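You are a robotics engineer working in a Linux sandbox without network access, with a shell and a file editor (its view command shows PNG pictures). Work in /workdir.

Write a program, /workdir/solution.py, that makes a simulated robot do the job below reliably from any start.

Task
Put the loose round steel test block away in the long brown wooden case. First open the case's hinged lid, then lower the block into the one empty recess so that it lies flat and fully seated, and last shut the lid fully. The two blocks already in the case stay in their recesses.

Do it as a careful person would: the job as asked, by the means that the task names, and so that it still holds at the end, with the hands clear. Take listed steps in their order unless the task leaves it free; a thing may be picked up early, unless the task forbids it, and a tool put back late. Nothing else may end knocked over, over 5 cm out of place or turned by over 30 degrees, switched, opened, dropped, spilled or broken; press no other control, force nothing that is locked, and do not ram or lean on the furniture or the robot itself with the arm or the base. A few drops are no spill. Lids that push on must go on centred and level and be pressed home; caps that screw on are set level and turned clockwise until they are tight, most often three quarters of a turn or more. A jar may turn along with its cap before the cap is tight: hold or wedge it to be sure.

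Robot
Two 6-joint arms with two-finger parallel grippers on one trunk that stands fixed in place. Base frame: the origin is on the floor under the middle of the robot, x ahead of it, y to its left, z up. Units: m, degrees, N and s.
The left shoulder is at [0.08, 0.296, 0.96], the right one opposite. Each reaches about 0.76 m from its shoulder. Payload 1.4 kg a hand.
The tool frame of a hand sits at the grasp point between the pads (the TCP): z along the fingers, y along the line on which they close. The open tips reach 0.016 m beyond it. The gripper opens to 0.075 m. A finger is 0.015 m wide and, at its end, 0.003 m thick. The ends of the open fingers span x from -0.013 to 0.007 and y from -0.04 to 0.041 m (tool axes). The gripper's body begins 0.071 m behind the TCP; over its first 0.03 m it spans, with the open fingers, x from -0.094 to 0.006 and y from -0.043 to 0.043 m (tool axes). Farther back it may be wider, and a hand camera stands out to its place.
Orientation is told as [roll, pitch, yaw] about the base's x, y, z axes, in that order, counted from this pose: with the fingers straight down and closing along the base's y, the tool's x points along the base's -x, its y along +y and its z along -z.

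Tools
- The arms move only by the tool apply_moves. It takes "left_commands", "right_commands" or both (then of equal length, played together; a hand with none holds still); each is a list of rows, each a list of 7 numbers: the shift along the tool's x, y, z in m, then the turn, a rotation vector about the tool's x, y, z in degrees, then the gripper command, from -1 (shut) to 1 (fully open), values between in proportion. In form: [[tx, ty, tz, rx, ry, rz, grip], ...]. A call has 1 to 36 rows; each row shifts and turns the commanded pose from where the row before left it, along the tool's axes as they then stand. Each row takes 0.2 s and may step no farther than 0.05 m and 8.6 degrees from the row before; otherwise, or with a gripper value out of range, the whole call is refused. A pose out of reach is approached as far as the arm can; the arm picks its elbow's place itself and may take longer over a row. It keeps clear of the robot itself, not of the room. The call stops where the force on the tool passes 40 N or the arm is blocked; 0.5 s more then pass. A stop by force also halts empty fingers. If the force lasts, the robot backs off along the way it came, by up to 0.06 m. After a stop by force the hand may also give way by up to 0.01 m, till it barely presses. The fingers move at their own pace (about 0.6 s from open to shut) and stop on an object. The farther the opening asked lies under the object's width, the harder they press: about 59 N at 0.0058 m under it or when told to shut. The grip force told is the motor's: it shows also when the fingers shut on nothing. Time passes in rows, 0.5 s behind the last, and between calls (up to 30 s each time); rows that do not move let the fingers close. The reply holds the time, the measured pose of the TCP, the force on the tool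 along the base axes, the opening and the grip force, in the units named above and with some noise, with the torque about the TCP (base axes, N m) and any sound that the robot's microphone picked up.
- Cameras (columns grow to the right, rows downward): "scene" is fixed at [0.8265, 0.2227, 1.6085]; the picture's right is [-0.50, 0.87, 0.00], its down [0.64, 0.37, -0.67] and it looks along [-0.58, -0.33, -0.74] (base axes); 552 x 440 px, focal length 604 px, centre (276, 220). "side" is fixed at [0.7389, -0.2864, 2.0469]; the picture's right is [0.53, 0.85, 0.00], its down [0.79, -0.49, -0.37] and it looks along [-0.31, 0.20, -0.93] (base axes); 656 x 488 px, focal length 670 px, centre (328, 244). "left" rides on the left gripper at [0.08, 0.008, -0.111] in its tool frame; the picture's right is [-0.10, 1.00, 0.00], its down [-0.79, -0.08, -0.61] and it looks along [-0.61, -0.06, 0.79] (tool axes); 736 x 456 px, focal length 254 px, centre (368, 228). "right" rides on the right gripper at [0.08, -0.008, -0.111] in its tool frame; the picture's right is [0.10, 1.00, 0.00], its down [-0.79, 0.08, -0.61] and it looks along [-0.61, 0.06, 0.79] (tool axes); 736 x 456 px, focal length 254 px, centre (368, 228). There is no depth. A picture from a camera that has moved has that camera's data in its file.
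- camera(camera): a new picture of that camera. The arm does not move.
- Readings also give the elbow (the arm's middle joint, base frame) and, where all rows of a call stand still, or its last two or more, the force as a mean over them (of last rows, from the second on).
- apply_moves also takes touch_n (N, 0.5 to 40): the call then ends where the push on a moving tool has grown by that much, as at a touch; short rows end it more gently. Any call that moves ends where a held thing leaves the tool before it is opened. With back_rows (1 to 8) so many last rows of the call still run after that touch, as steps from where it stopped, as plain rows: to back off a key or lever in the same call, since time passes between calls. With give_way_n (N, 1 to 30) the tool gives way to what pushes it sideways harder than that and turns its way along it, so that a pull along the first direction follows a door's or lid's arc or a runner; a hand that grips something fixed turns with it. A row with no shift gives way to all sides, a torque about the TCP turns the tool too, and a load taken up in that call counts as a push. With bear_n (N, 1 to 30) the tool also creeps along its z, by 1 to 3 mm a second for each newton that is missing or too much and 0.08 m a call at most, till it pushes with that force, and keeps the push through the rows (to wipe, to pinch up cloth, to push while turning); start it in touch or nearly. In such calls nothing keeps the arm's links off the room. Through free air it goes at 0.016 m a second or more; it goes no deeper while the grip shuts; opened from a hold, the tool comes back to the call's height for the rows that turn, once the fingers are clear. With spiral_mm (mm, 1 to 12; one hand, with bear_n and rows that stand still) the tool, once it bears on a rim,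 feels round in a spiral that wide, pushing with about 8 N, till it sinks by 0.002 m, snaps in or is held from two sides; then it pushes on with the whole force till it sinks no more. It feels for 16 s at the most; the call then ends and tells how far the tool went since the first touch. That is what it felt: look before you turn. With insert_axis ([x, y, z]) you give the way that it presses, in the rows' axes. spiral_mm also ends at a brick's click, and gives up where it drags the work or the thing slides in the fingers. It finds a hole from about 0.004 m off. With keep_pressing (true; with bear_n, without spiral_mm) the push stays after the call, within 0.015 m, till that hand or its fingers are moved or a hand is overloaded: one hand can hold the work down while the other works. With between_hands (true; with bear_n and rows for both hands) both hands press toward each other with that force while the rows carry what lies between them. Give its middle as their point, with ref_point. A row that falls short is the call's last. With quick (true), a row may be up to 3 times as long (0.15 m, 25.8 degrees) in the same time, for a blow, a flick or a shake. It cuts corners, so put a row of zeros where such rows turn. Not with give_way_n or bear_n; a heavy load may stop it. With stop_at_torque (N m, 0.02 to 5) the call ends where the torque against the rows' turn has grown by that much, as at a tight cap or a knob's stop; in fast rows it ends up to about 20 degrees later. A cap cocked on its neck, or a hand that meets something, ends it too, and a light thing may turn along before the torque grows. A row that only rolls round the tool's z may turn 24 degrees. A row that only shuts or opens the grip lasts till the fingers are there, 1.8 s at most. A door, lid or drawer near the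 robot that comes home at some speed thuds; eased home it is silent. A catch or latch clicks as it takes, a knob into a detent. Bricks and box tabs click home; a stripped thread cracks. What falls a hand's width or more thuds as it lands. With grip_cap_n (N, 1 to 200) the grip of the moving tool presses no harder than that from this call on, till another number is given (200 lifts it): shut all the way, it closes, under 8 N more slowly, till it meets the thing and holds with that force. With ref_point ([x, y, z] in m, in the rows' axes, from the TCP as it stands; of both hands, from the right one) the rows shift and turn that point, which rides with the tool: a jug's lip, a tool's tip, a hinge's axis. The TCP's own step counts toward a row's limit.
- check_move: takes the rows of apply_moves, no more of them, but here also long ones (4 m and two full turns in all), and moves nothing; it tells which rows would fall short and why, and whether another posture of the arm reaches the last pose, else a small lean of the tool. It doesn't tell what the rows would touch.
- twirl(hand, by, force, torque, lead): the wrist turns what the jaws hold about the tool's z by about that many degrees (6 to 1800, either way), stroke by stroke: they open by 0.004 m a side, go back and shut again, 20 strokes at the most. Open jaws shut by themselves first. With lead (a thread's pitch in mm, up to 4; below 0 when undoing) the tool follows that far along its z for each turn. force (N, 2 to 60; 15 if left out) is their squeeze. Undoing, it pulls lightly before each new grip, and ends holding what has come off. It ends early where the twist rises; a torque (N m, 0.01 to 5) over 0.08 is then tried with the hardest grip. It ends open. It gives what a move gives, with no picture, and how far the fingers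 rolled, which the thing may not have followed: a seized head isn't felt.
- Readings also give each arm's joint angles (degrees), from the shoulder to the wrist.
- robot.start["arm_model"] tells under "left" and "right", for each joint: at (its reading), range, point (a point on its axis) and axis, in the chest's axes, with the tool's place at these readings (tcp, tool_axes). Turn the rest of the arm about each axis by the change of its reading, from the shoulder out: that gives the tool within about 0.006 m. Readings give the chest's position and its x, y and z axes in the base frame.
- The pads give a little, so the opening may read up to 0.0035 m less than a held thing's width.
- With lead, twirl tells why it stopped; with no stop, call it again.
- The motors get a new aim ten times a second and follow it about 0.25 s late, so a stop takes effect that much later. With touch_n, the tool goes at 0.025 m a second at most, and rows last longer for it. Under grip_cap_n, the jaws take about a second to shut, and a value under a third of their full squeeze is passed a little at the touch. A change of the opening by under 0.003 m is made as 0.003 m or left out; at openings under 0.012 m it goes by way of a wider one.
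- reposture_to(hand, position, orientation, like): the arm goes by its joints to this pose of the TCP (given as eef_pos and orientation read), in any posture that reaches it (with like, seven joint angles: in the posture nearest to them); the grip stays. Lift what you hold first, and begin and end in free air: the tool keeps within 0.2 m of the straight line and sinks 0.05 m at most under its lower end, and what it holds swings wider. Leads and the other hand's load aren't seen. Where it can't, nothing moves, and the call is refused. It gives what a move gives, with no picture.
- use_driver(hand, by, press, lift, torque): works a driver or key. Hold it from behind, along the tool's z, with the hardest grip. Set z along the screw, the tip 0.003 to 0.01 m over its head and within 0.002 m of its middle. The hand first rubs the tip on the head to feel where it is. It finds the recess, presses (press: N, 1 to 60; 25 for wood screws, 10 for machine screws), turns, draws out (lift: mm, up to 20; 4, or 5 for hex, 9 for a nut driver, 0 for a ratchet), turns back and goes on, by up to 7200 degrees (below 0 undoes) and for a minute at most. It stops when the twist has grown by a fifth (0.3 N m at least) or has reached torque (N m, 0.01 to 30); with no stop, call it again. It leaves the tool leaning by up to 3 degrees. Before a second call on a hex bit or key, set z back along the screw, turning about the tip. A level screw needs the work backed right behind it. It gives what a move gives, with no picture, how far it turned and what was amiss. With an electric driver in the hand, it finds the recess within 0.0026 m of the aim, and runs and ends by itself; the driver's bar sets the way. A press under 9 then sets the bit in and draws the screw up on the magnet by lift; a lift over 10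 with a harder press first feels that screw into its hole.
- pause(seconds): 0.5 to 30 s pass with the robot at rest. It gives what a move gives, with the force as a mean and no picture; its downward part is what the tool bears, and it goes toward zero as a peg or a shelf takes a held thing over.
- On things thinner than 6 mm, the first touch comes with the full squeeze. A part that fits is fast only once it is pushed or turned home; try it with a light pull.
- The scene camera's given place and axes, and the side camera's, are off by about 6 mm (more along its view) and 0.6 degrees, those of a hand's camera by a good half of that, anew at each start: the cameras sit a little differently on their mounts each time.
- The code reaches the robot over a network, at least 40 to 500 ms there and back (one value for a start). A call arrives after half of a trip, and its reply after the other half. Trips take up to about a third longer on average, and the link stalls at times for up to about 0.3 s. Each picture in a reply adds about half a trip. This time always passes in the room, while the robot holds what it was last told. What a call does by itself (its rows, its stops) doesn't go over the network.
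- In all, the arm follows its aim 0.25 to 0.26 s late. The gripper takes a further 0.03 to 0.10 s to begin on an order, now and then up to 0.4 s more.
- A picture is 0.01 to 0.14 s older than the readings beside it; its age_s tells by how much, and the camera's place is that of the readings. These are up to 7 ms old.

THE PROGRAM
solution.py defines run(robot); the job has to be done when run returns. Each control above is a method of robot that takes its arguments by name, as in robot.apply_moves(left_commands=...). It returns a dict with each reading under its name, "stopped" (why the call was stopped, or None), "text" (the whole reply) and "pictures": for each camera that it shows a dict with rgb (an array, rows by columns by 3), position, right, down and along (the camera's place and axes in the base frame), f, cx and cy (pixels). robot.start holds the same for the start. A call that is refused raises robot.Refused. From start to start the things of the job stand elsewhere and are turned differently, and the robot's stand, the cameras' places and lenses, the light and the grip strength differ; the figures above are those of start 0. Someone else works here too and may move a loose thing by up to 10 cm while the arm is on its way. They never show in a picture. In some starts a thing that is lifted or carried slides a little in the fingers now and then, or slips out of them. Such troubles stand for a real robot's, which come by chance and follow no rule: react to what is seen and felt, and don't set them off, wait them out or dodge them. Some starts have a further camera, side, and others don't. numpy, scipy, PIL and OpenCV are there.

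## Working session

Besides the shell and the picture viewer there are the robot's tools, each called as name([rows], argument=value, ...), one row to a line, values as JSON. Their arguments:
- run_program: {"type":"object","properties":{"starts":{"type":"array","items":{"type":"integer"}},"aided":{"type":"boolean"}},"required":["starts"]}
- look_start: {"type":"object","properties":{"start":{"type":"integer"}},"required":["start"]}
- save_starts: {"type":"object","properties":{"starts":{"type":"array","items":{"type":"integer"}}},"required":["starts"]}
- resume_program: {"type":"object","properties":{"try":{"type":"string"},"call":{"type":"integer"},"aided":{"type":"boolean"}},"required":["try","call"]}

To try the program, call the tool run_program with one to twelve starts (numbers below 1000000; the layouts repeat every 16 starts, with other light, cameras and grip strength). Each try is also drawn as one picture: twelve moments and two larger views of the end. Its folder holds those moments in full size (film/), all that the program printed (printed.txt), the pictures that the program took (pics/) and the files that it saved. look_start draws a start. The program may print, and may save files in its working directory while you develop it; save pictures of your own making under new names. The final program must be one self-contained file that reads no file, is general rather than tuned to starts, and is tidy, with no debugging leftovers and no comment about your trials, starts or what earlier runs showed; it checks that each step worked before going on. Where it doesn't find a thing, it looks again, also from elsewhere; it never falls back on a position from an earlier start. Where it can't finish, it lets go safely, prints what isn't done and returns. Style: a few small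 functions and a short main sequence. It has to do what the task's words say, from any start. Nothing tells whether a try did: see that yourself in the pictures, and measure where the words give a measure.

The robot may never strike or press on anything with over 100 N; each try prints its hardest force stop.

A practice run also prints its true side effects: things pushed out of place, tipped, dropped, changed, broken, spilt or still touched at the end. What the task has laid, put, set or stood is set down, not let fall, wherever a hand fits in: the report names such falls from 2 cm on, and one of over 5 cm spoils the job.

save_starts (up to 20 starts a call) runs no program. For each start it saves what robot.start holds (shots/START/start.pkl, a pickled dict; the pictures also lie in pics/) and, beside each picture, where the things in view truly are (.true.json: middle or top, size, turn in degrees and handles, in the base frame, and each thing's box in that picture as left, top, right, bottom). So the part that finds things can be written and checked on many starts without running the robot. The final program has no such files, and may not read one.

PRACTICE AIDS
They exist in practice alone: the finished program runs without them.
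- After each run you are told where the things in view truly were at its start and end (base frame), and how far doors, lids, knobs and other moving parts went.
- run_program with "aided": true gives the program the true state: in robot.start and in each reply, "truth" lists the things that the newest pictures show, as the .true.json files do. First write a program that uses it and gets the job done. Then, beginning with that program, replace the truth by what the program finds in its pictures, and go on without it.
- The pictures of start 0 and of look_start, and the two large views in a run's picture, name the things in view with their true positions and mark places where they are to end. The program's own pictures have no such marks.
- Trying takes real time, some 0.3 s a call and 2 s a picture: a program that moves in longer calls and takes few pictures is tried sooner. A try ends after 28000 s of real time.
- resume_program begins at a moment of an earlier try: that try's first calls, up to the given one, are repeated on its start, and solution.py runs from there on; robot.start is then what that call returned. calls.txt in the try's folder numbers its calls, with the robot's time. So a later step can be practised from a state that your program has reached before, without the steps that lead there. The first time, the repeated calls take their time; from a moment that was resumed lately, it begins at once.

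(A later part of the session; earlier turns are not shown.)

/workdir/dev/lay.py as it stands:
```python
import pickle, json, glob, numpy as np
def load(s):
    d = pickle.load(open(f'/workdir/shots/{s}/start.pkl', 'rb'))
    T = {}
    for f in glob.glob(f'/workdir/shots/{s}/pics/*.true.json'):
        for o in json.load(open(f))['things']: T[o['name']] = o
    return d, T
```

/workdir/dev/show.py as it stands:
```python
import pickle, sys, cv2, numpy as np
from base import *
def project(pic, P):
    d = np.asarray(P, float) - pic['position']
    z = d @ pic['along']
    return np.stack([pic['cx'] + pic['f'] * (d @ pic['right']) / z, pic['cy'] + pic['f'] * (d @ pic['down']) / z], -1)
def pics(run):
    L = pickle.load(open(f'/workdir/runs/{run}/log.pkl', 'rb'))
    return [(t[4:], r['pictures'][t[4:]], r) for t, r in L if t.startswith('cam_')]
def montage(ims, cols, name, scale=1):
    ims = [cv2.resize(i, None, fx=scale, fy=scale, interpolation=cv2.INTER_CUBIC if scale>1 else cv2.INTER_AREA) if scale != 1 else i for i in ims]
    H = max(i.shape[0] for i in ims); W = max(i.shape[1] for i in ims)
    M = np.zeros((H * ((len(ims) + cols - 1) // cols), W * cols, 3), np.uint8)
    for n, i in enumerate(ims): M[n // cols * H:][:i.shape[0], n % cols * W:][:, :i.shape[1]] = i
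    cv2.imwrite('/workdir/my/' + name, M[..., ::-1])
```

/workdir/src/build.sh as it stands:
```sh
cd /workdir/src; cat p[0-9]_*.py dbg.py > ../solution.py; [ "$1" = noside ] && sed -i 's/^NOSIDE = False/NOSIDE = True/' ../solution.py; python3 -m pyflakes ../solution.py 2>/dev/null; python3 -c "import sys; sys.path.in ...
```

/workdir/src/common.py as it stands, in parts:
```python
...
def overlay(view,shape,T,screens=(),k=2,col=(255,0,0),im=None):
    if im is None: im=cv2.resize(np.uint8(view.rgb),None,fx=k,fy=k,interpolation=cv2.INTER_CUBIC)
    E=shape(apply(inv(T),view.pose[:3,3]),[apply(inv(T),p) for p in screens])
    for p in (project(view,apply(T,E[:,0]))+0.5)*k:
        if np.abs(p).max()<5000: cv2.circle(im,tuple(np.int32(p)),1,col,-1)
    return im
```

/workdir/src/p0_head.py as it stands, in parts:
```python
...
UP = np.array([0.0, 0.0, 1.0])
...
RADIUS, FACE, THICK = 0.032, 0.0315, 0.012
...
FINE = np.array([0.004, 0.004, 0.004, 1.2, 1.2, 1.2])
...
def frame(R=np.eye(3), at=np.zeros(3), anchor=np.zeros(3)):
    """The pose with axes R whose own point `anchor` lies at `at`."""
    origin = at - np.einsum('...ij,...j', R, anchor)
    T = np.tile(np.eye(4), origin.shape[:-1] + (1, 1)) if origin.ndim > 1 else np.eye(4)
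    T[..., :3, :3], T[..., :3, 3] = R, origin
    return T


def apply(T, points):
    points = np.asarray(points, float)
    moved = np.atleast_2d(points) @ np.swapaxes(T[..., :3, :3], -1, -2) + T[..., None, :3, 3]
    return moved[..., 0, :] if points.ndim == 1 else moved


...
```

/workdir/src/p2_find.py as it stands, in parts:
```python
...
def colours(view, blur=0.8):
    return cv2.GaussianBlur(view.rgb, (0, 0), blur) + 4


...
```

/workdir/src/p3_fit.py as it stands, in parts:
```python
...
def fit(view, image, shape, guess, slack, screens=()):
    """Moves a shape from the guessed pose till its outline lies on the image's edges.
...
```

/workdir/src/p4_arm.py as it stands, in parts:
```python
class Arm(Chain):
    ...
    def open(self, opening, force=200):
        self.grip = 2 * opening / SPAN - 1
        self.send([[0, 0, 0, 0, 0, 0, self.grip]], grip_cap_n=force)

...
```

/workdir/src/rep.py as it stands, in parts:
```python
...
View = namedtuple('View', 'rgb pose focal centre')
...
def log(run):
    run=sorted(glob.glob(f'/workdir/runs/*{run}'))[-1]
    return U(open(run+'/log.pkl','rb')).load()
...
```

```bash
cd /workdir/src; cat t_cart.py t_sw.py t_pinch.py t_lag.py common.py; python3 t_sw.py 023_start213 2>&1 | head -40; cat ../runs/023_start213/calls.txt | cut -c1-150 | head -50; ls ../runs/023_start213
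```

```text
exec(open('common.py').read())
from rep import log
L=log(sys.argv[1]); side=sys.argv[2]; t0,t1=map(float,sys.argv[3:5]); st=L[0][1]; ch=Chain(st,side)
aim=readpose(st,side); prev=aim
for k,r in L:
    if k!='apply_moves' or side+'_commands' not in r['args']: continue
    rows=r['args'][side+'_commands']
    for row in rows: aim=aim@frame(spin(row[3:6]),np.array(row[:3]))
    rd=readpose(r,side)
    if t0<r['time']<t1: print(r['time'],len(rows),'pos',apply(rd,TIP)*1000,'aim-read',(apply(aim,TIP)-apply(rd,TIP))*1000,'lag',ch.joints(aim)-ch.joints(rd),'F',np.round(r[side+'_ft_force']),r[side+'_grip_width'],'STOP' if r['stopped'] else '')
    if r['stopped']: aim=rd
    elif 'out of reach' in r['text']: aim=rd if np.any(rows[0][:6]) else frame(rd[:3,:3],aim[:3,3])
exec(open('common.py').read())
class R: pass
f=lambda v:' '.join(str(int(round(x))) for x in v)
Arm.calibrate=lambda *a:None
for s in map(int,sys.argv[1:]):
    d,case,b,tester=truth(s); t=time.time(); r=R(); r.start=d
    W=Bench(r); W.case,W.tester,W.angle=case,tester,0.0
    (c,st,e),arm=min(((plan_swing(W,a,OPEN),a) for a in W.arms),key=lambda p:p[0][0])
    print(s,arm.side[0],round(c,2),round(e,2),int(st[0,2]),'|',f(st[:,3]),'|',f(st[:,4]) if st[:,4].any() else '')
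exec(open('common.py').read())
class R: pass
f=lambda v:' '.join(f'{int(round(x)):3d}' for x in v)
Arm.calibrate=lambda *a:None
zs=np.linspace(-0.02,0.016,37)
def exact(st):
    T=pinch(*st.T)[0]; L=inv(lid_frame(st[:,0]))@T; out=[]
    for w in (0.03,0.05):
        P=np.concatenate([vector(x,s*w/2,zs) for s in (-1,1) for x in (0.007,-0.004-(0.0143-zs)-np.clip((zs-0.005)*0.5,0,9))])
        out.append(box_distance(np.eye(4),LID,apply(L,P)).min(-1))
    h=[]
    for s in (-1,1):
        Q=apply(inv(L),grid([s*.015],np.linspace(-.06,-.049,12),[.02,.022,.024])); x,z=Q[...,0],Q[...,2]
        h.append(np.min([0.007-x,0.016-z,(x+0.004+0.0143-z+0.001)/1.414],0).max(-1))
    return out[0]*1000,out[1]*1000,np.min(h,0)*1000
for s in map(int,sys.argv[1:]):
    d,case,b,tester=truth(s); t=time.time(); r=R(); r.start=d
    W=Bench(r); W.case,W.tester,W.angle=case,tester,0.0
    (c,st,e),arm=min(((plan_swing(W,a,OPEN),a) for a in W.arms),key=lambda p:p[0][0])
    print(s,arm.side[0],round(c,2),round(e,2),int(st[0,2]),round(time.time()-t,1)); st=st[2:-2]; a,b,h=exact(st)
    print('  tilt',f(st[:,3]),' skew',f(st[:,4]) if st[:,4].any() else '');print('  clear',f(a),'| open',f(b[[0,-1]]),'| hold',f(h))
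exec(open('common.py').read())
from rep import log
np.set_printoptions(precision=2)
F=[];H=[];P=[]
for run in [p.split('/')[-1] for p in sorted(glob.glob('/workdir/runs/02[0-9]_start*'))]:
    L=log(run); st=L[0][1]
    for side in ('left','right'):
        ch=Chain(st,side); aim=readpose(st,side); pq=ch.joints(aim); rowsF=[]
        for k,r in L:
            if k!='apply_moves' or side+'_commands' not in r['args']: continue
            rows=r['args'][side+'_commands']; 
            for row in rows: pa=aim; aim=aim@frame(spin(row[3:6]),np.array(row[:3]))
            rd=readpose(r,side); q=ch.joints(rd); lag=ch.joints(aim)-q; w=r[side+'_grip_width']
            if r['stopped']: aim=rd
            elif 'out of reach' in r['text']: aim=rd if np.any(rows[0][:6]) else frame(rd[:3,:3],aim[:3,3])
            elif not np.any(rows[0][:6]):
                if 0.025<w<0.035: P.append(lag); 
                if 0.025<w<0.035 and norm((aim-rd)[:3,3])>0.011: print(run,r['time'],'pinch lag',lag,(aim-rd)[:3,3]*1000)
            elif 0.058<w<0.068: H.append(lag)
            elif w>0.04 and len(rows)>=5 and len(rows)<36: F.append(lag); rowsF.append(lag)
        if len(rowsF)>8: print(run,side,np.percentile(rowsF,3,axis=0),np.percentile(rowsF,97,axis=0))
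for n,A in (('free',F),('held',H),('pinch',P)): print(n,len(A)); print(np.percentile(A,[0,1,5,95,99,100],axis=0))
import sys, time, glob, pickle; sys.path.insert(0,'/workdir/dev')
for f in sorted(glob.glob('/workdir/src/p[0-9]_*.py')): exec(compile(open(f).read(), f, 'exec'))
from lay import load
from show import montage, pics
np.set_printoptions(suppress=True, linewidth=250, precision=1)
def truth(s):
    d,T=load(s); c=T['test block case']; case=on_bench(*c['centre'][:2],c['yaw']); b=np.r_[T['middle range test block']['centre'][:2],0.8]
    T0=load(s%16)[1]
    tester=on_bench(*T0['load lever']['pivot'][:2],0,0) if 'load lever' in T0 else on_bench(0.825,0.195,-45,0)
    return d,case,b,tester
def diff(A,B):
    return np.r_[(A[:2,3]-B[:2,3])*1000, rotvec(A@inv(B))[2]]
def readpose(r,side): return frame(turn(*r[side+'_orientation'])@DOWN, np.array(r[side+'_eef_pos']))
def overlay(view,shape,T,screens=(),k=2,col=(255,0,0),im=None):
    if im is None: im=cv2.resize(np.uint8(view.rgb),None,fx=k,fy=k,interpolation=cv2.INTER_CUBIC)
    E=shape(apply(inv(T),view.pose[:3,3]),[apply(inv(T),p) for p in screens])
    for p in (project(view,apply(T,E[:,0]))+0.5)*k:
        if np.abs(p).max()<5000: cv2.circle(im,tuple(np.int32(p)),1,col,-1)
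    return im
Traceback (most recent call last):
  File "/workdir/src/t_sw.py", line 5, in <module>
    for s in map(int,sys.argv[1:]):
             ~~~^^^^^^^^^^^^^^^^^^
ValueError: invalid literal for int() with base 10: '023_start213'
1 4.3 s apply_moves
2 7.3 s apply_moves
3 10.4 s apply_moves
4 13.2 s apply_moves
5 13.6 s camera
6 14.1 s camera
7 14.6 s camera
8 15.5 s camera
9 25.9 s apply_moves
10 33.5 s apply_moves
11 33.9 s camera
12 38.4 s apply_moves
13 39.4 s apply_moves
14 40.7 s apply_moves
15 42.5 s apply_moves
16 42.9 s camera
17 46.2 s apply_moves
18 47.5 s apply_moves
19 48.8 s apply_moves
20 50.1 s apply_moves
21 50.4 s camera
22 53.3 s apply_moves
23 54.5 s apply_moves
24 55.8 s apply_moves
25 57.0 s apply_moves
26 59.5 s apply_moves
27 68.9 s apply_moves
28 70.2 s apply_moves
29 70.5 s camera
30 79.9 s apply_moves
31 81.4 s apply_moves
32 88.7 s apply_moves
33 89.0 s camera
34 89.5 s camera
35 95.0 s apply_moves
36 101.7 s apply_moves
37 102.0 s camera
38 104.6 s apply_moves
39 105.0 s camera
40 107.6 s apply_moves
41 109.3 s apply_moves
42 111.4 s apply_moves
43 112.9 s apply_moves
44 119.9 s apply_moves
45 120.3 s camera
46 123.1 s apply_moves
47 124.6 s apply_moves
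48 125.8 s apply_moves
49 127.0 s apply_moves
50 127.4 s camera
calls.txt
film
film.png
log.pkl
pics
printed.txt
solution.py
```

```bash
cd /workdir/src; python3 t_cart.py 023_start213 left 30 72;  python3 t_cart.py 023_start213 left 170 210; python3 t_cart.py 023_start101 left 25 60; python3 t_sw.py 5 10; python3 t_pinch.py 5 10; python3 rep.py 023_start213 q 4 5 6 7 19 20 >/dev/null
```

```text
33.5 28 pos [570.5  75.9 875.1] aim-read [ 3.   0.  -1.4] lag [-0.2  0.6 -0.7  0.  -0.3 -0.3] F [-9.  4.  1.] 0.05 
38.4 5 pos [590.8  64.1 847.4] aim-read [ 3.5 -1.4 -2.4] lag [-0.2  0.8 -0.6 -0.6 -0.4  0.5] F [-3.  1.  2.] 0.05 
39.4 1 pos [593.2  61.2 848.6] aim-read [ 2.2  0.1 -3.7] lag [-0.2  0.8 -0.4 -0.3 -0.2  0.3] F [-1. -0.  1.] 0.05 
40.7 2 pos [590.1  63.7 843.9] aim-read [-2.   4.2 -8.8] lag [-0.1  0.7  0.3  0.2  0.5 -0.3] F [ 1. -1.  1.] 0.05 
42.5 4 pos [596.3  61.4 851.9] aim-read [3.  1.9 9.3] lag [-0.3 -1.   0.1 -0.3  0.  -0.1] F [ 1.  0. -1.] 0.05 
46.2 4 pos [594.4  54.  829.2] aim-read [ 0.4  0.1 -5. ] lag [-0.1  0.8 -0.6  0.3 -0.2  0.5] F [-11.   4.   2.] 0.05 
47.5 2 pos [599.3  51.1 833.2] aim-read [ 0.1 -1.4 -5.1] lag [ 0.2  0.8 -0.3 -0.2  0.4  0.3] F [ 3. -2.  1.] 0.05 
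48.8 2 pos [596.7  52.  830.6] aim-read [-0.4 -0.4 -5.2] lag [ 0.1  0.7 -0.2  0.   0.3 -0.1] F [-1.  0.  0.] 0.05 
50.1 2 pos [595.5  50.8 829. ] aim-read [ 2.4 -2.6 10.4] lag [ 0.1 -1.   0.2 -0.7 -0.2  0.2] F [ 3. -1. -2.] 0.05 
53.3 2 pos [599.3  48.7 833. ] aim-read [ 2.8 -2.9 -1.4] lag [ 0.1  0.8 -0.8 -0.4 -0.2 -0.1] F [-5.  2.  1.] 0.05 
54.5 2 pos [598.8  48.8 832. ] aim-read [-0.3 -1.9 -4.5] lag [ 0.1  0.8 -0.7  0.4 -0.1  0.1] F [-5.  2.  0.] 0.05 
55.8 2 pos [599.3  49.4 831.9] aim-read [ 0.2 -0.9 -4.3] lag [ 0.2  0.7 -0.6  0.3  0.3 -0.3] F [-6.  2.  0.] 0.05 
57.0 2 pos [596.9  48.6 827.6] aim-read [-0.8 -1.4 -4.5] lag [ 0.2  0.6 -0.1 -0.2  0.   0.1] F [-8.  4.  2.] 0.05 
59.5 1 pos [598.2  47.8 828.5] aim-read [-2.1 -0.7 -5.4] lag [ 0.1  0.5  0.   0.1 -0.2  0. ] F [-3.  1.  0.] 0.0297 
68.9 36 pos [663.6 -39.1 929.7] aim-read [-0.4 -0.4 -7.3] lag [ 0.1  0.7 -0.2  0.1  0.2  0.2] F [ 2. -1. -0.] 0.0 STOP
70.2 1 pos [663.7 -39.5 929.1] aim-read [-0.1  0.4  0.6] lag [-0.  -0.1  0.1 -0.   0.1  0. ] F [-1.  0.  0.] 0.0444 
175.0 7 pos [669.8 -53.1 949.4] aim-read [ 1.9 -2.  -1.4] lag [ 0.1  0.7 -0.8 -0.2  0.4  0.5] F [-8.  5. -0.] 0.05 
176.4 2 pos [671.2 -52.7 951.5] aim-read [ 0.4 -1.5 -6.1] lag [ 0.2  0.7 -0.3 -0.1  0.5  0.3] F [-8.  5. -1.] 0.05 
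177.6 2 pos [671.  -52.6 949. ] aim-read [-0.5 -0.6 -8.7] lag [ 0.2  0.7  0.3 -0.4  0.3 -0.4] F [-0.  0.  2.] 0.05 
180.6 3 pos [676.5 -61.3 938.7] aim-read [ 0.5 -1.6 -7.9] lag [ 0.2  1.  -0.6  0.2  0.4 -0.2] F [-11.   5.  -0.] 0.05 
181.8 2 pos [677.2 -61.2 934.1] aim-read [ 0.3 -2.  -6.4] lag [ 0.1  1.  -0.9  0.5  0.1  0.3] F [-4.  3.  0.] 0.05 
183.1 2 pos [676.2 -62.7 933.7] aim-read [-0.1 -2.6 -4.3] lag [ 0.   0.9 -1.2  0.7 -0.5  0.3] F [-12.   6.   0.] 0.05 
184.3 2 pos [677.7 -60.7 934.8] aim-read [ 0.3 -0.1 -6.2] lag [-0.1  0.7 -0.3 -0.1 -0.2  0.3] F [-7.  2. -0.] 0.05 
187.2 2 pos [679.2 -60.1 934.3] aim-read [ 0.5  1.4 -9.3] lag [-0.   0.6  0.4 -0.5  0.4  0. ] F [ 5. -3. -0.] 0.05 
189.7 1 pos [679.2 -61.2 933.3] aim-read [ 0.5  2.5 -8.3] lag [-0.1  0.6 -0.2  0.6  0.4  0.1] F [0. 0. 0.] 0.0297 
197.7 36 pos [601.8  43.  866.2] aim-read [ -7.4   3.6 -10.2] lag [ 0.2  0.2  0.5  1.7  0.6 -0.7] F [3. 0. 0.] 0.0297 
203.4 31 pos [588.3  45.4 838. ] aim-read [  5.1   4.2 -12.7] lag [ 0.   1.4  1.  -3.   2.   0.5] F [ 5. -2.  2.] 0.0123 STOP
204.7 1 pos [587.7  46.9 837.7] aim-read [ 0.6 -1.5  0.4] lag [ 0.1  0.   0.  -0.4 -0.1 -0. ] F [-2.  0.  0.] 0.0451 
209.4 8 pos [591.3  45.5 886.1] aim-read [-0.1 -1.4 12.9] lag [ 0.1 -1.1 -0.7  1.1 -0.1  0.1] F [-0.  0. -2.] 0.0451 
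31.3 30 pos [552.7  79.1 873.7] aim-read [ 3.8 -0.7 -1.9] lag [-0.2  0.8 -0.6 -0.3 -0.4 -0.6] F [-5.  3.  1.] 0.05 
35.5 7 pos [591.   59.8 847.3] aim-read [ 2.9 -0.3 -2.7] lag [-0.3  0.7 -0.4 -0.6 -0.5  0.5] F [-6.  3.  1.] 0.05 
38.3 3 pos [597.1  50.6 830.6] aim-read [ 0.3  0.8 -5.1] lag [-0.2  0.8 -0.5  0.4 -0.4  0.3] F [-9.  4.  0.] 0.05 
40.7 2 pos [597.5  51.1 830. ] aim-read [ 0.9  0.4 -5.2] lag [-0.2  1.  -0.9  0.7 -0.6 -0.2] F [-5.  2.  1.] 0.05 
42.8 1 pos [599.1  51.1 829. ] aim-read [-0.7  0.5 -4.2] lag [-0.1  0.5 -0.4  0.5 -0.3 -0. ] F [-4.  2.  0.] 0.0294 
50.5 36 pos [666.5 -38.  933.1] aim-read [  6.3 -11.1  -7.9] lag [ 0.9  3.8 -5.7  2.2  1.5  0.9] F [ 1. -1.  0.] 0.0 STOP
51.5 1 pos [666.4 -38.1 933.1] aim-read [0.1 0.1 0. ] lag [-0.  0. -0.  0. -0. -0.] F [ 1. -1. -0.] 0.0448 
5 l 2.61 0.33 0 | 35 40 40 25 30 35 40 45 55 60 65 65 65 70 70 70 | 30 24 18 12 6 0 0 0 0 0 0 0 0 0 -6 -6
10 r 2.93 0.56 0 | 10 15 20 15 15 15 10 0 -10 -20 -30 -40 -50 -55 -60 -70 | -18 -18 -12 -12 -12 -18 -18 -18 -18 -18 -18 -24 -24 -30 -30 -30
5 l 2.61 0.33 0 3.2
  tilt  40  25  30  35  40  45  55  60  65  65  65  70  skew  18  12   6   0   0   0   0   0   0   0   0   0
  clear   1   1   1   3   4   6   3   2   1   1   1   1 | open   1   1 | hold   4   4   5   6   6   6   6   6   5   4   4   3
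10 r 2.93 0.56 0 2.8
  tilt  20  15  15  15  10   0 -10 -20 -30 -40 -50 -55  skew -12 -12 -12 -18 -18 -18 -18 -18 -18 -24 -24 -30
  clear   0   0   1   1   1   1   1   1   1   1   1   1 | open  -1   2 | hold   3   4   4   4   4   4   4   4   4   3   3   3
```

View /workdir/my/rep.png

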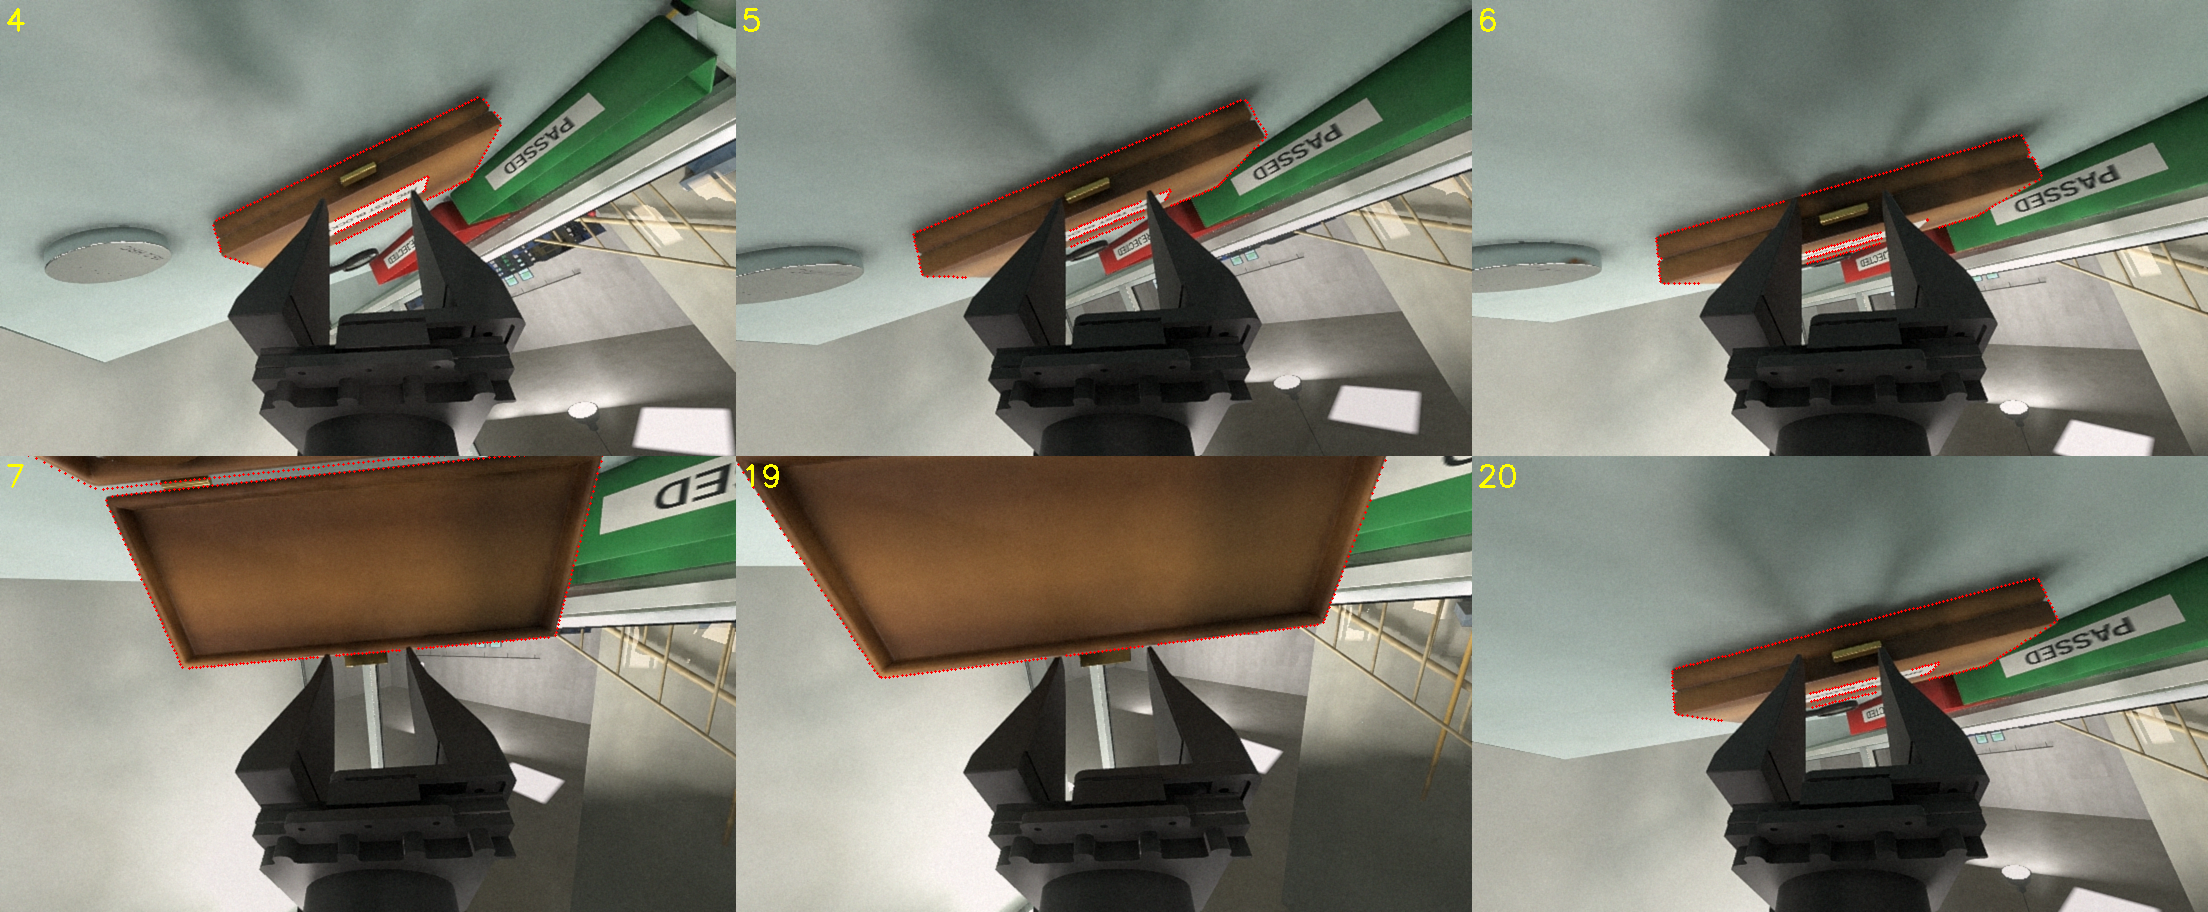

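```bash
cd /workdir/src; python3 rep.py 023_start218 q | sed -n 1,200p | grep -v plan_ | tail -42; python3 - <<'E'
from rep import *
L=log('023_start218'); ims=[r['pictures'][k[4:]]['rgb'] for k,r in L if k.startswith('cam_')]
out=[cv2.resize(ims[i][60:330,180:560],None,fx=2.4,fy=2.4,interpolation=cv2.INTER_CUBIC) for i in (16,17,18,19)]
montage(out,2,'rep.png',1)
E
```

```text
brass 19 0.23
brass 19 0.23
find_case [ 545.8 -109.2   27.3] 0.0 0.95
find_block [434.9  58.5   0. ] 0.84
  grip 0.0499 0.0
 fit#9 case 1.00 n195 a0.0 [8.9 3.5 0.6] [ 1.6 -0.1 -1. ]
 fit#10 case 0.96 n193 a0.0 [ 1.8 -2.2  1.1] [0.  0.2 0.1]
 fit#11 case 0.91 n206 a0.0 [-0.2  0.4 -0.8] [ 0.   0.2 -0.1]
  grip 0.0295 15.7
  grip 0.0444 0.1
 fit#12 case 1.00 n201 a105.0 [-0.7  0.3 -0.7] [ 0.1  0.1 -0.4]
lid 105.0
find_case [ 546.7 -110.    26.2] 105.0 0.93
find_block [ 538.6 -107.3    0. ] 0.2
find_block [ 478.5 -141.3    0. ] 0.99
find_block [614.9 -74.2   0. ] 0.97
find_block [444.9  62.5   0. ] 0.8
  grip 0.0744 0.0
 fit#15 block 0.95 n96 aNone [6.8 8.1 1.8] [1.2 0.8 0. ]
 fit#16 block 0.88 n96 aNone [ 3.9 -1.   0.3] [ 0.2 -0.7 -0. ]
  grip 0.0629 57.0
 fit#17 case 0.82 n322 a105.0 [-2.6 -2.9  0.3] [ 0.7 -0.5 -0.2]
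 fit#18 case 0.85 n319 a105.0 [0.8 0.  2.1] [-0.  -0.2 -0.1]
  grip 0.0718 0.0
 fit#19 case 0.90 n435 a105.0 [-0.7 -0.4 -2.5] [0.4 0.6 0.2]
 fit#19 block 0.97 n96 aNone [-2.  -4.  -0.2] [ 0.3 -0.4  0. ]
seated True [-3.7 -2.9  0. ]
nb 1 2
find_case [ 546.7 -110.    26.2] 105.0 0.83
  grip 0.0499 0.1
 fit#22 case 0.75 n231 a105.0 [ 7.2  2.7 -0.6] [ 1.6  1.  -0.2]
 fit#23 case 0.96 n166 a105.0 [ 2.7 -0.3 -1. ] [-0.4 -0.2 -0.4]
 fit#24 case 0.78 n208 a105.0 [-2.9  1.3  0.1] [0.1 0.2 0.3]
  grip 0.0286 12.2
  grip 0.0449 0.1
 fit#25 case 0.92 n210 a0.0 [1.6 0.  2.3] [ 0.8 -0.7  0.3]
lid 0.0
brass 19 0.06
brass 19 0.04
brass 19 0.22
brass 19 0.22
find_case [ 544.  -107.3   27.3] 0.0 0.95
```

View /workdir/my/rep.png

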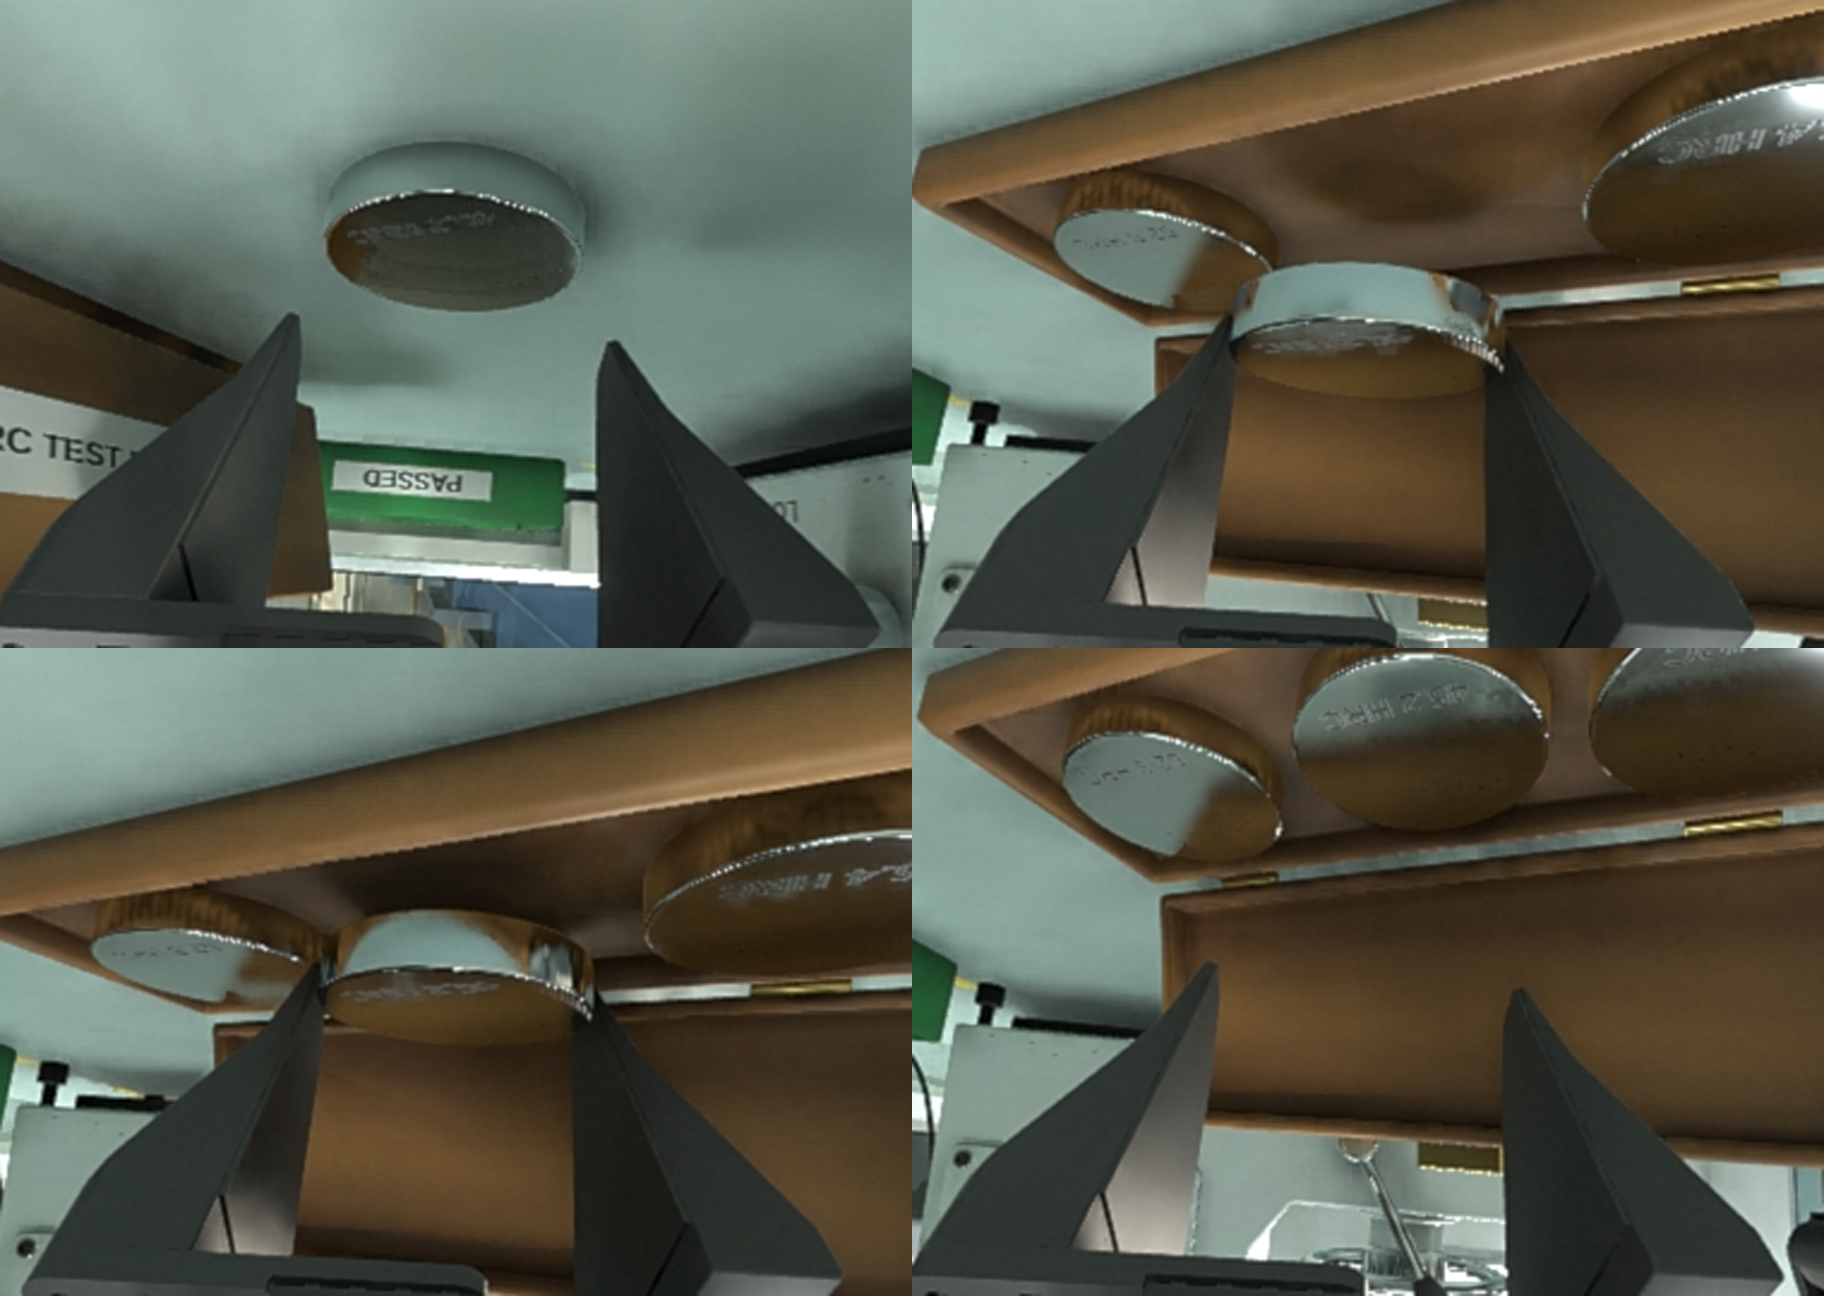

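```bash
cd /workdir/src; cat > t_held.py <<'E'
exec(open('common.py').read())
import re
from rep import log
ims=[]; A=[]
for run in [p.split('/')[-1] for p in sorted(glob.glob('/workdir/runs/02[0-9]_start*'))]:
    L=log(run); out=[]; rgb=None; err=None
    for k,r in L:
        if k.startswith('cam_'): rgb=r['pictures'][k[4:]]['rgb']
        if k=='fit' and r['kind']=='case' and len(r['screens'])==6:
            v=View(np.float32(rgb),*r['view'][1:]); g=frame(at=r['screens'][-1].mean(0)+[0,0,0.0035-0.0115])
            T,s=fit(v,np.log(colours(v))/0.1,block_outline,g,FINE*[1,1,.5,2,2,2],r['screens'][:-1])
            d=(apply(T,THICK*UP)-apply(g,THICK*UP))@r['T'][:3,:3]*1000; C=r['guess']
            out.append((round(s,2),d,np.degrees(np.arccos(T[2,2])))); err=None
            ims.append(overlay(v,block_outline,T,r['screens'][:-1])[300:620,520:960])
        if k=='note' and r.startswith('  move') and out and err is None:
            err=np.array([float(x) for x in re.findall(r'\[(.*?)\]',r)[0].split()])@C[:3,:3]
        if k=='note' and r.startswith('seated') and out:
            res=np.array([float(x) for x in re.findall(r'\[(.*?)\]',r)[0].split()])
            print(run,*[f'{s} {d} {t:.0f}' for s,d,t in out[-2:]],'err',err,'->',res[:2]); A.append(np.r_[out[-1][1][:2],err[:2],res[:2]]); out=[]
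A=np.array(A); print('res',A[:,4:].mean(0),A[:,4:].std(0)); 
for n,B in (('-held',A[:,4:]-A[:,:2]),('-err',A[:,4:]-A[:,2:4]),('-both',A[:,4:]-A[:,:2]-A[:,2:4])): print(n,B.mean(0),B.std(0))
montage(ims[1::2][:24],6,'rep.png',0.7)
E
python3 t_held.py
```

```text
020_start1 0.8399999737739563 [-0.4 -0.8 -0.1] 2 0.7699999809265137 [-0.4 -0.7 -1. ] 3 err [-2.3  2.6  3.5] -> [-1.   3.7]
020_start10 0.7200000286102295 [-0.4  1.4  0.1] 1 0.8899999856948853 [ 0.9 -0.3  0.7] 1 err [-0.1  0.   0.3] -> [ -4.3 -18.6]
020_start10 0.4399999976158142 [-0.1 -0.5 -1.3] 3 0.5899999737739563 [-1.7 -0.4 -2.9] 2 err [ -8.8   3.1 -11.8] -> [-12.8   0.9]
020_start10 0.7900000214576721 [-0.7  0.7 -0.2] 3 0.8299999833106995 [ 2.5 -1.   1. ] 2 err [ -6.5   4.3 -12.2] -> [-7.5  3.8]
020_start10 0.800000011920929 [0.5 0.4 0.5] 2 0.8899999856948853 [1.8 0.1 0.9] 1 err [-3.1  1.4 -1.3] -> [2.7 2.8]
020_start11 0.8799999952316284 [-0.6 -1.1 -1.2] 4 0.8600000143051147 [-0.5 -0.4  0.4] 1 err [ 2.  -0.4 -1.6] -> [1.3 0.8]
020_start12 0.9300000071525574 [-1.  -0.7 -0.4] 1 0.8799999952316284 [-0.1 -0.1 -0.5] 1 err [-0.1  1.6  0. ] -> [0.5 0.1]
020_start15 1.0 [-0.  -0.5  0.4] 2 0.9800000190734863 [ 0.1 -0.6  0.4] 1 err [-1.3  0.7 -0.1] -> [-2.1 -8.5]
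020_start15 0.8899999856948853 [ 0.4  0.1 -0.2] 2 0.9900000095367432 [ 0.2 -0.5  0.1] 2 err [-0.8  0.8 -1. ] -> [1.9 0.5]
020_start4 0.9100000262260437 [-1.5 -2.6 -2.5] 2 0.8700000047683716 [-1.  -2.7 -2.7] 0 err [0.8 0.  0.5] -> [0.7 2.1]
020_start6 0.9100000262260437 [0.3 0.1 0.3] 1 0.9399999976158142 [ 0.3 -0.1  0.4] 1 err [-0.1  0.3 -0.6] -> [ 0.6 -4.5]
020_start6 0.8999999761581421 [-1.2 -0.3 -2. ] 4 0.9200000166893005 [-1.4 -1.  -1.7] 4 err [-0.7  0.  -0.8] -> [4.4 8.6]
020_start6 0.9800000190734863 [ 0.2 -0.1 -0.1] 1 0.9700000286102295 [ 0.4 -0.4  0. ] 1 err [ 0.5 -0.9 -0.8] -> [-1.4  2. ]
020_start8 0.8299999833106995 [ 0.6 -0.1  0.1] 1 0.7400000095367432 [ 0.8 -1.3 -0.7] 2 err [-0.9  0.1 -0.4] -> [1.3 0.6]
020_start9 1.0 [ 0.4 -2.   1.7] 2 0.9300000071525574 [-0.2 -1.6  1.5] 2 err [ 1.3 -0.4  3.4] -> [ 3.5 -0.7]
021_start10 0.75 [ 0.8 -0.9 -0.4] 2 0.800000011920929 [ 0.2 -1.3 -0.3] 1 err [-1.4 -0.   0.6] -> [-3.4 -1.1]
021_start15 0.8799999952316284 [ 0.2 -0.5  0.6] 0 0.9800000190734863 [ 0.5 -0.2  0.5] 1 err [-1.5 -0.2 -2.6] -> [-0.1 -2.7]
021_start18 0.6499999761581421 [ 1.7 -4.9 -3.7] 2 0.7599999904632568 [ 4.3 -1.8 -3.7] 2 err [ 0.7  0.4 -0.4] -> [0.8 2. ]
021_start21 0.8399999737739563 [ 0.6  0.1 -0.1] 1 0.9399999976158142 [ 0.2  0.2 -0.2] 1 err [-0.4 -0.9 -0.6] -> [ 1.7 -2.2]
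021_start26 0.8600000143051147 [-2.3 -4.7 -4. ] 2 0.8199999928474426 [ 0.3 -2.6 -2.7] 1 err [ 1.2 -0.7  3.3] -> [ 0.2 -2.8]
021_start29 0.8799999952316284 [ 1.  -0.6 -0.1] 1 0.8799999952316284 [ 0.2 -1.1  0.1] 0 err [0.  0.6 1.6] -> [-1.1 -2.3]
021_start6 0.8899999856948853 [ 0.7 -0.3 -0.3] 1 0.9700000286102295 [-0.2 -0.8 -0.4] 1 err [ 0.3 -2.  -1.6] -> [-1.4 -2.6]
022_start100 0.8100000023841858 [0.2 0.8 0.4] 3 0.8700000047683716 [0.6 0.6 0.4] 0 err [1.  0.1 1.3] -> [1.7 0.7]
022_start101 0.8899999856948853 [ 1.1 -0.6 -1.7] 2 0.9200000166893005 [ 1.2 -0.6 -1.7] 2 err [-0.6  0.2 -0.1] -> [-0.3  0.2]
022_start106 0.9800000190734863 [ 0.5 -0.3  0. ] 2 0.8999999761581421 [ 0.5 -0.6 -0.1] 0 err [-0.  -0.3 -0.7] -> [-1.4 -1.1]
022_start110 0.699999988079071 [-0.6 -0.1  0.3] 0 0.9399999976158142 [-0.6 -0.   0.2] 1 err [ 0.6 -0.6 -0.2] -> [1.9 0.9]
022_start29 0.8100000023841858 [ 0.6 -0.7 -0.8] 4 0.9399999976158142 [ 0.6 -1.4  0.1] 1 err [ 0.1  0.2 -0.9] -> [-1.3 -5.9]
022_start29 0.8500000238418579 [-1.4  0.7 -0.6] 2 0.949999988079071 [ 1.4 -0.8  0.5] 0 err [-0.4  0.1  0.5] -> [-2.8 -1. ]
022_start97 0.8399999737739563 [-1.4 -1.5 -2.4] 2 0.8600000143051147 [-1.5 -1.7 -2.5] 1 err [1.7 0.7 0.8] -> [-0.8  1.1]
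023_start101 0.8600000143051147 [ 3.3  0.4 -1.7] 3 0.9100000262260437 [ 0.9 -0.1 -1.3] 1 err [-0.9 -1.   0.4] -> [ 0.6 -1.6]
023_start202 0.75 [ 0.5 -1.  -0.3] 3 0.8399999737739563 [ 0.1 -0.9 -0.2] 0 err [0.4 0.1 0.3] -> [-1.  -0.8]
023_start212 0.8299999833106995 [1.1 0.4 0.5] 1 0.949999988079071 [0.2 0.4 0.1] 1 err [2.8 2.2 0.3] -> [2.2 2.4]
023_start213 0.9100000262260437 [ 1.8 -1.6 -2.9] 3 0.8700000047683716 [ 1.5 -1.8 -2.9] 3 err [-1.  -1.1  1.5] -> [-1.2 -0.5]
023_start218 0.9300000071525574 [ 0.7 -1.4 -0.1] 2 0.9700000286102295 [ 0.2 -1.2 -0.1] 0 err [-2.6  1.1 -1.7] -> [-3.7 -2.9]
023_start221 0.6299999952316284 [-1.7 -9.5 -3.4] 1 0.8500000238418579 [-0.3  0.6  0.2] 1 err [-0.1  0.2 -0.6] -> [-0.3  0.4]
res [-0.6 -0.7] [3.1 4.3]
-held [-1. -0.] [3.3 4.4]
-err [-0.  -1.1] [2.1 4.1]
-both [-0.4 -0.4] [2.3 4.3]
```

View /workdir/my/rep.png

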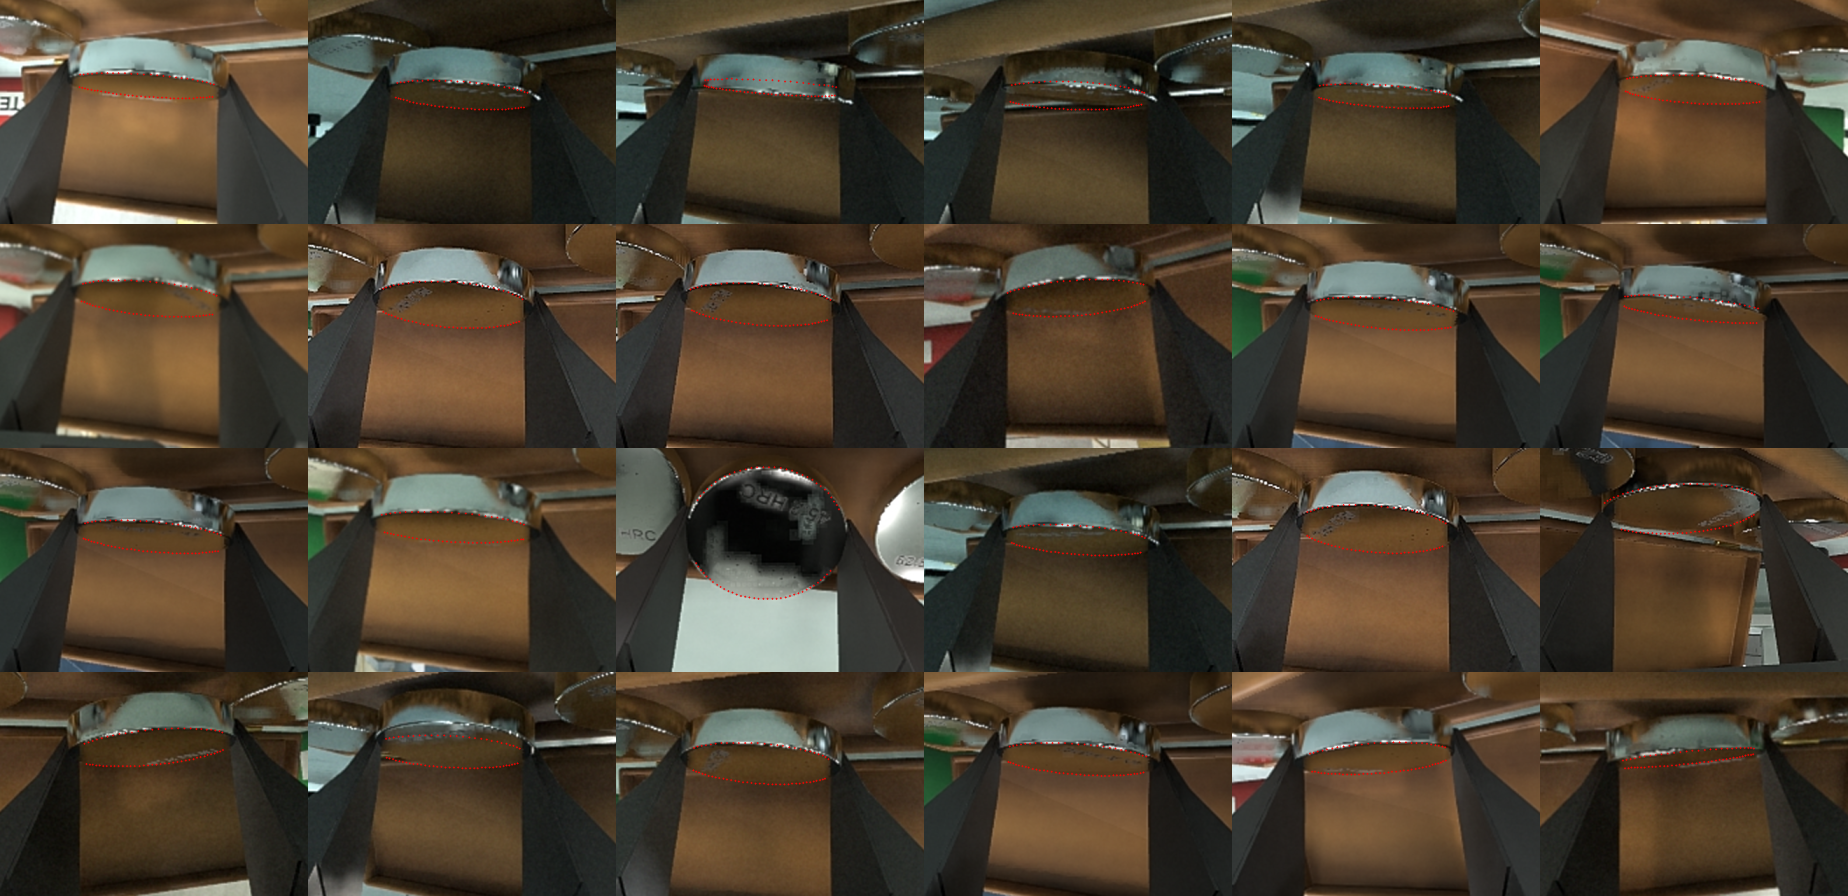

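```bash
cd /workdir/src; sed -i 's/elif r.startswith(.find_block.) and float(r.split()\[-1\])<0.72/elif r.startswith("find_block") and 0.33<float(r.split()[-1])<0.72/' brief.py; sh build.sh noside; grep -n '^NOSIDE' ../solution.py
```

```text
951:NOSIDE = True
```

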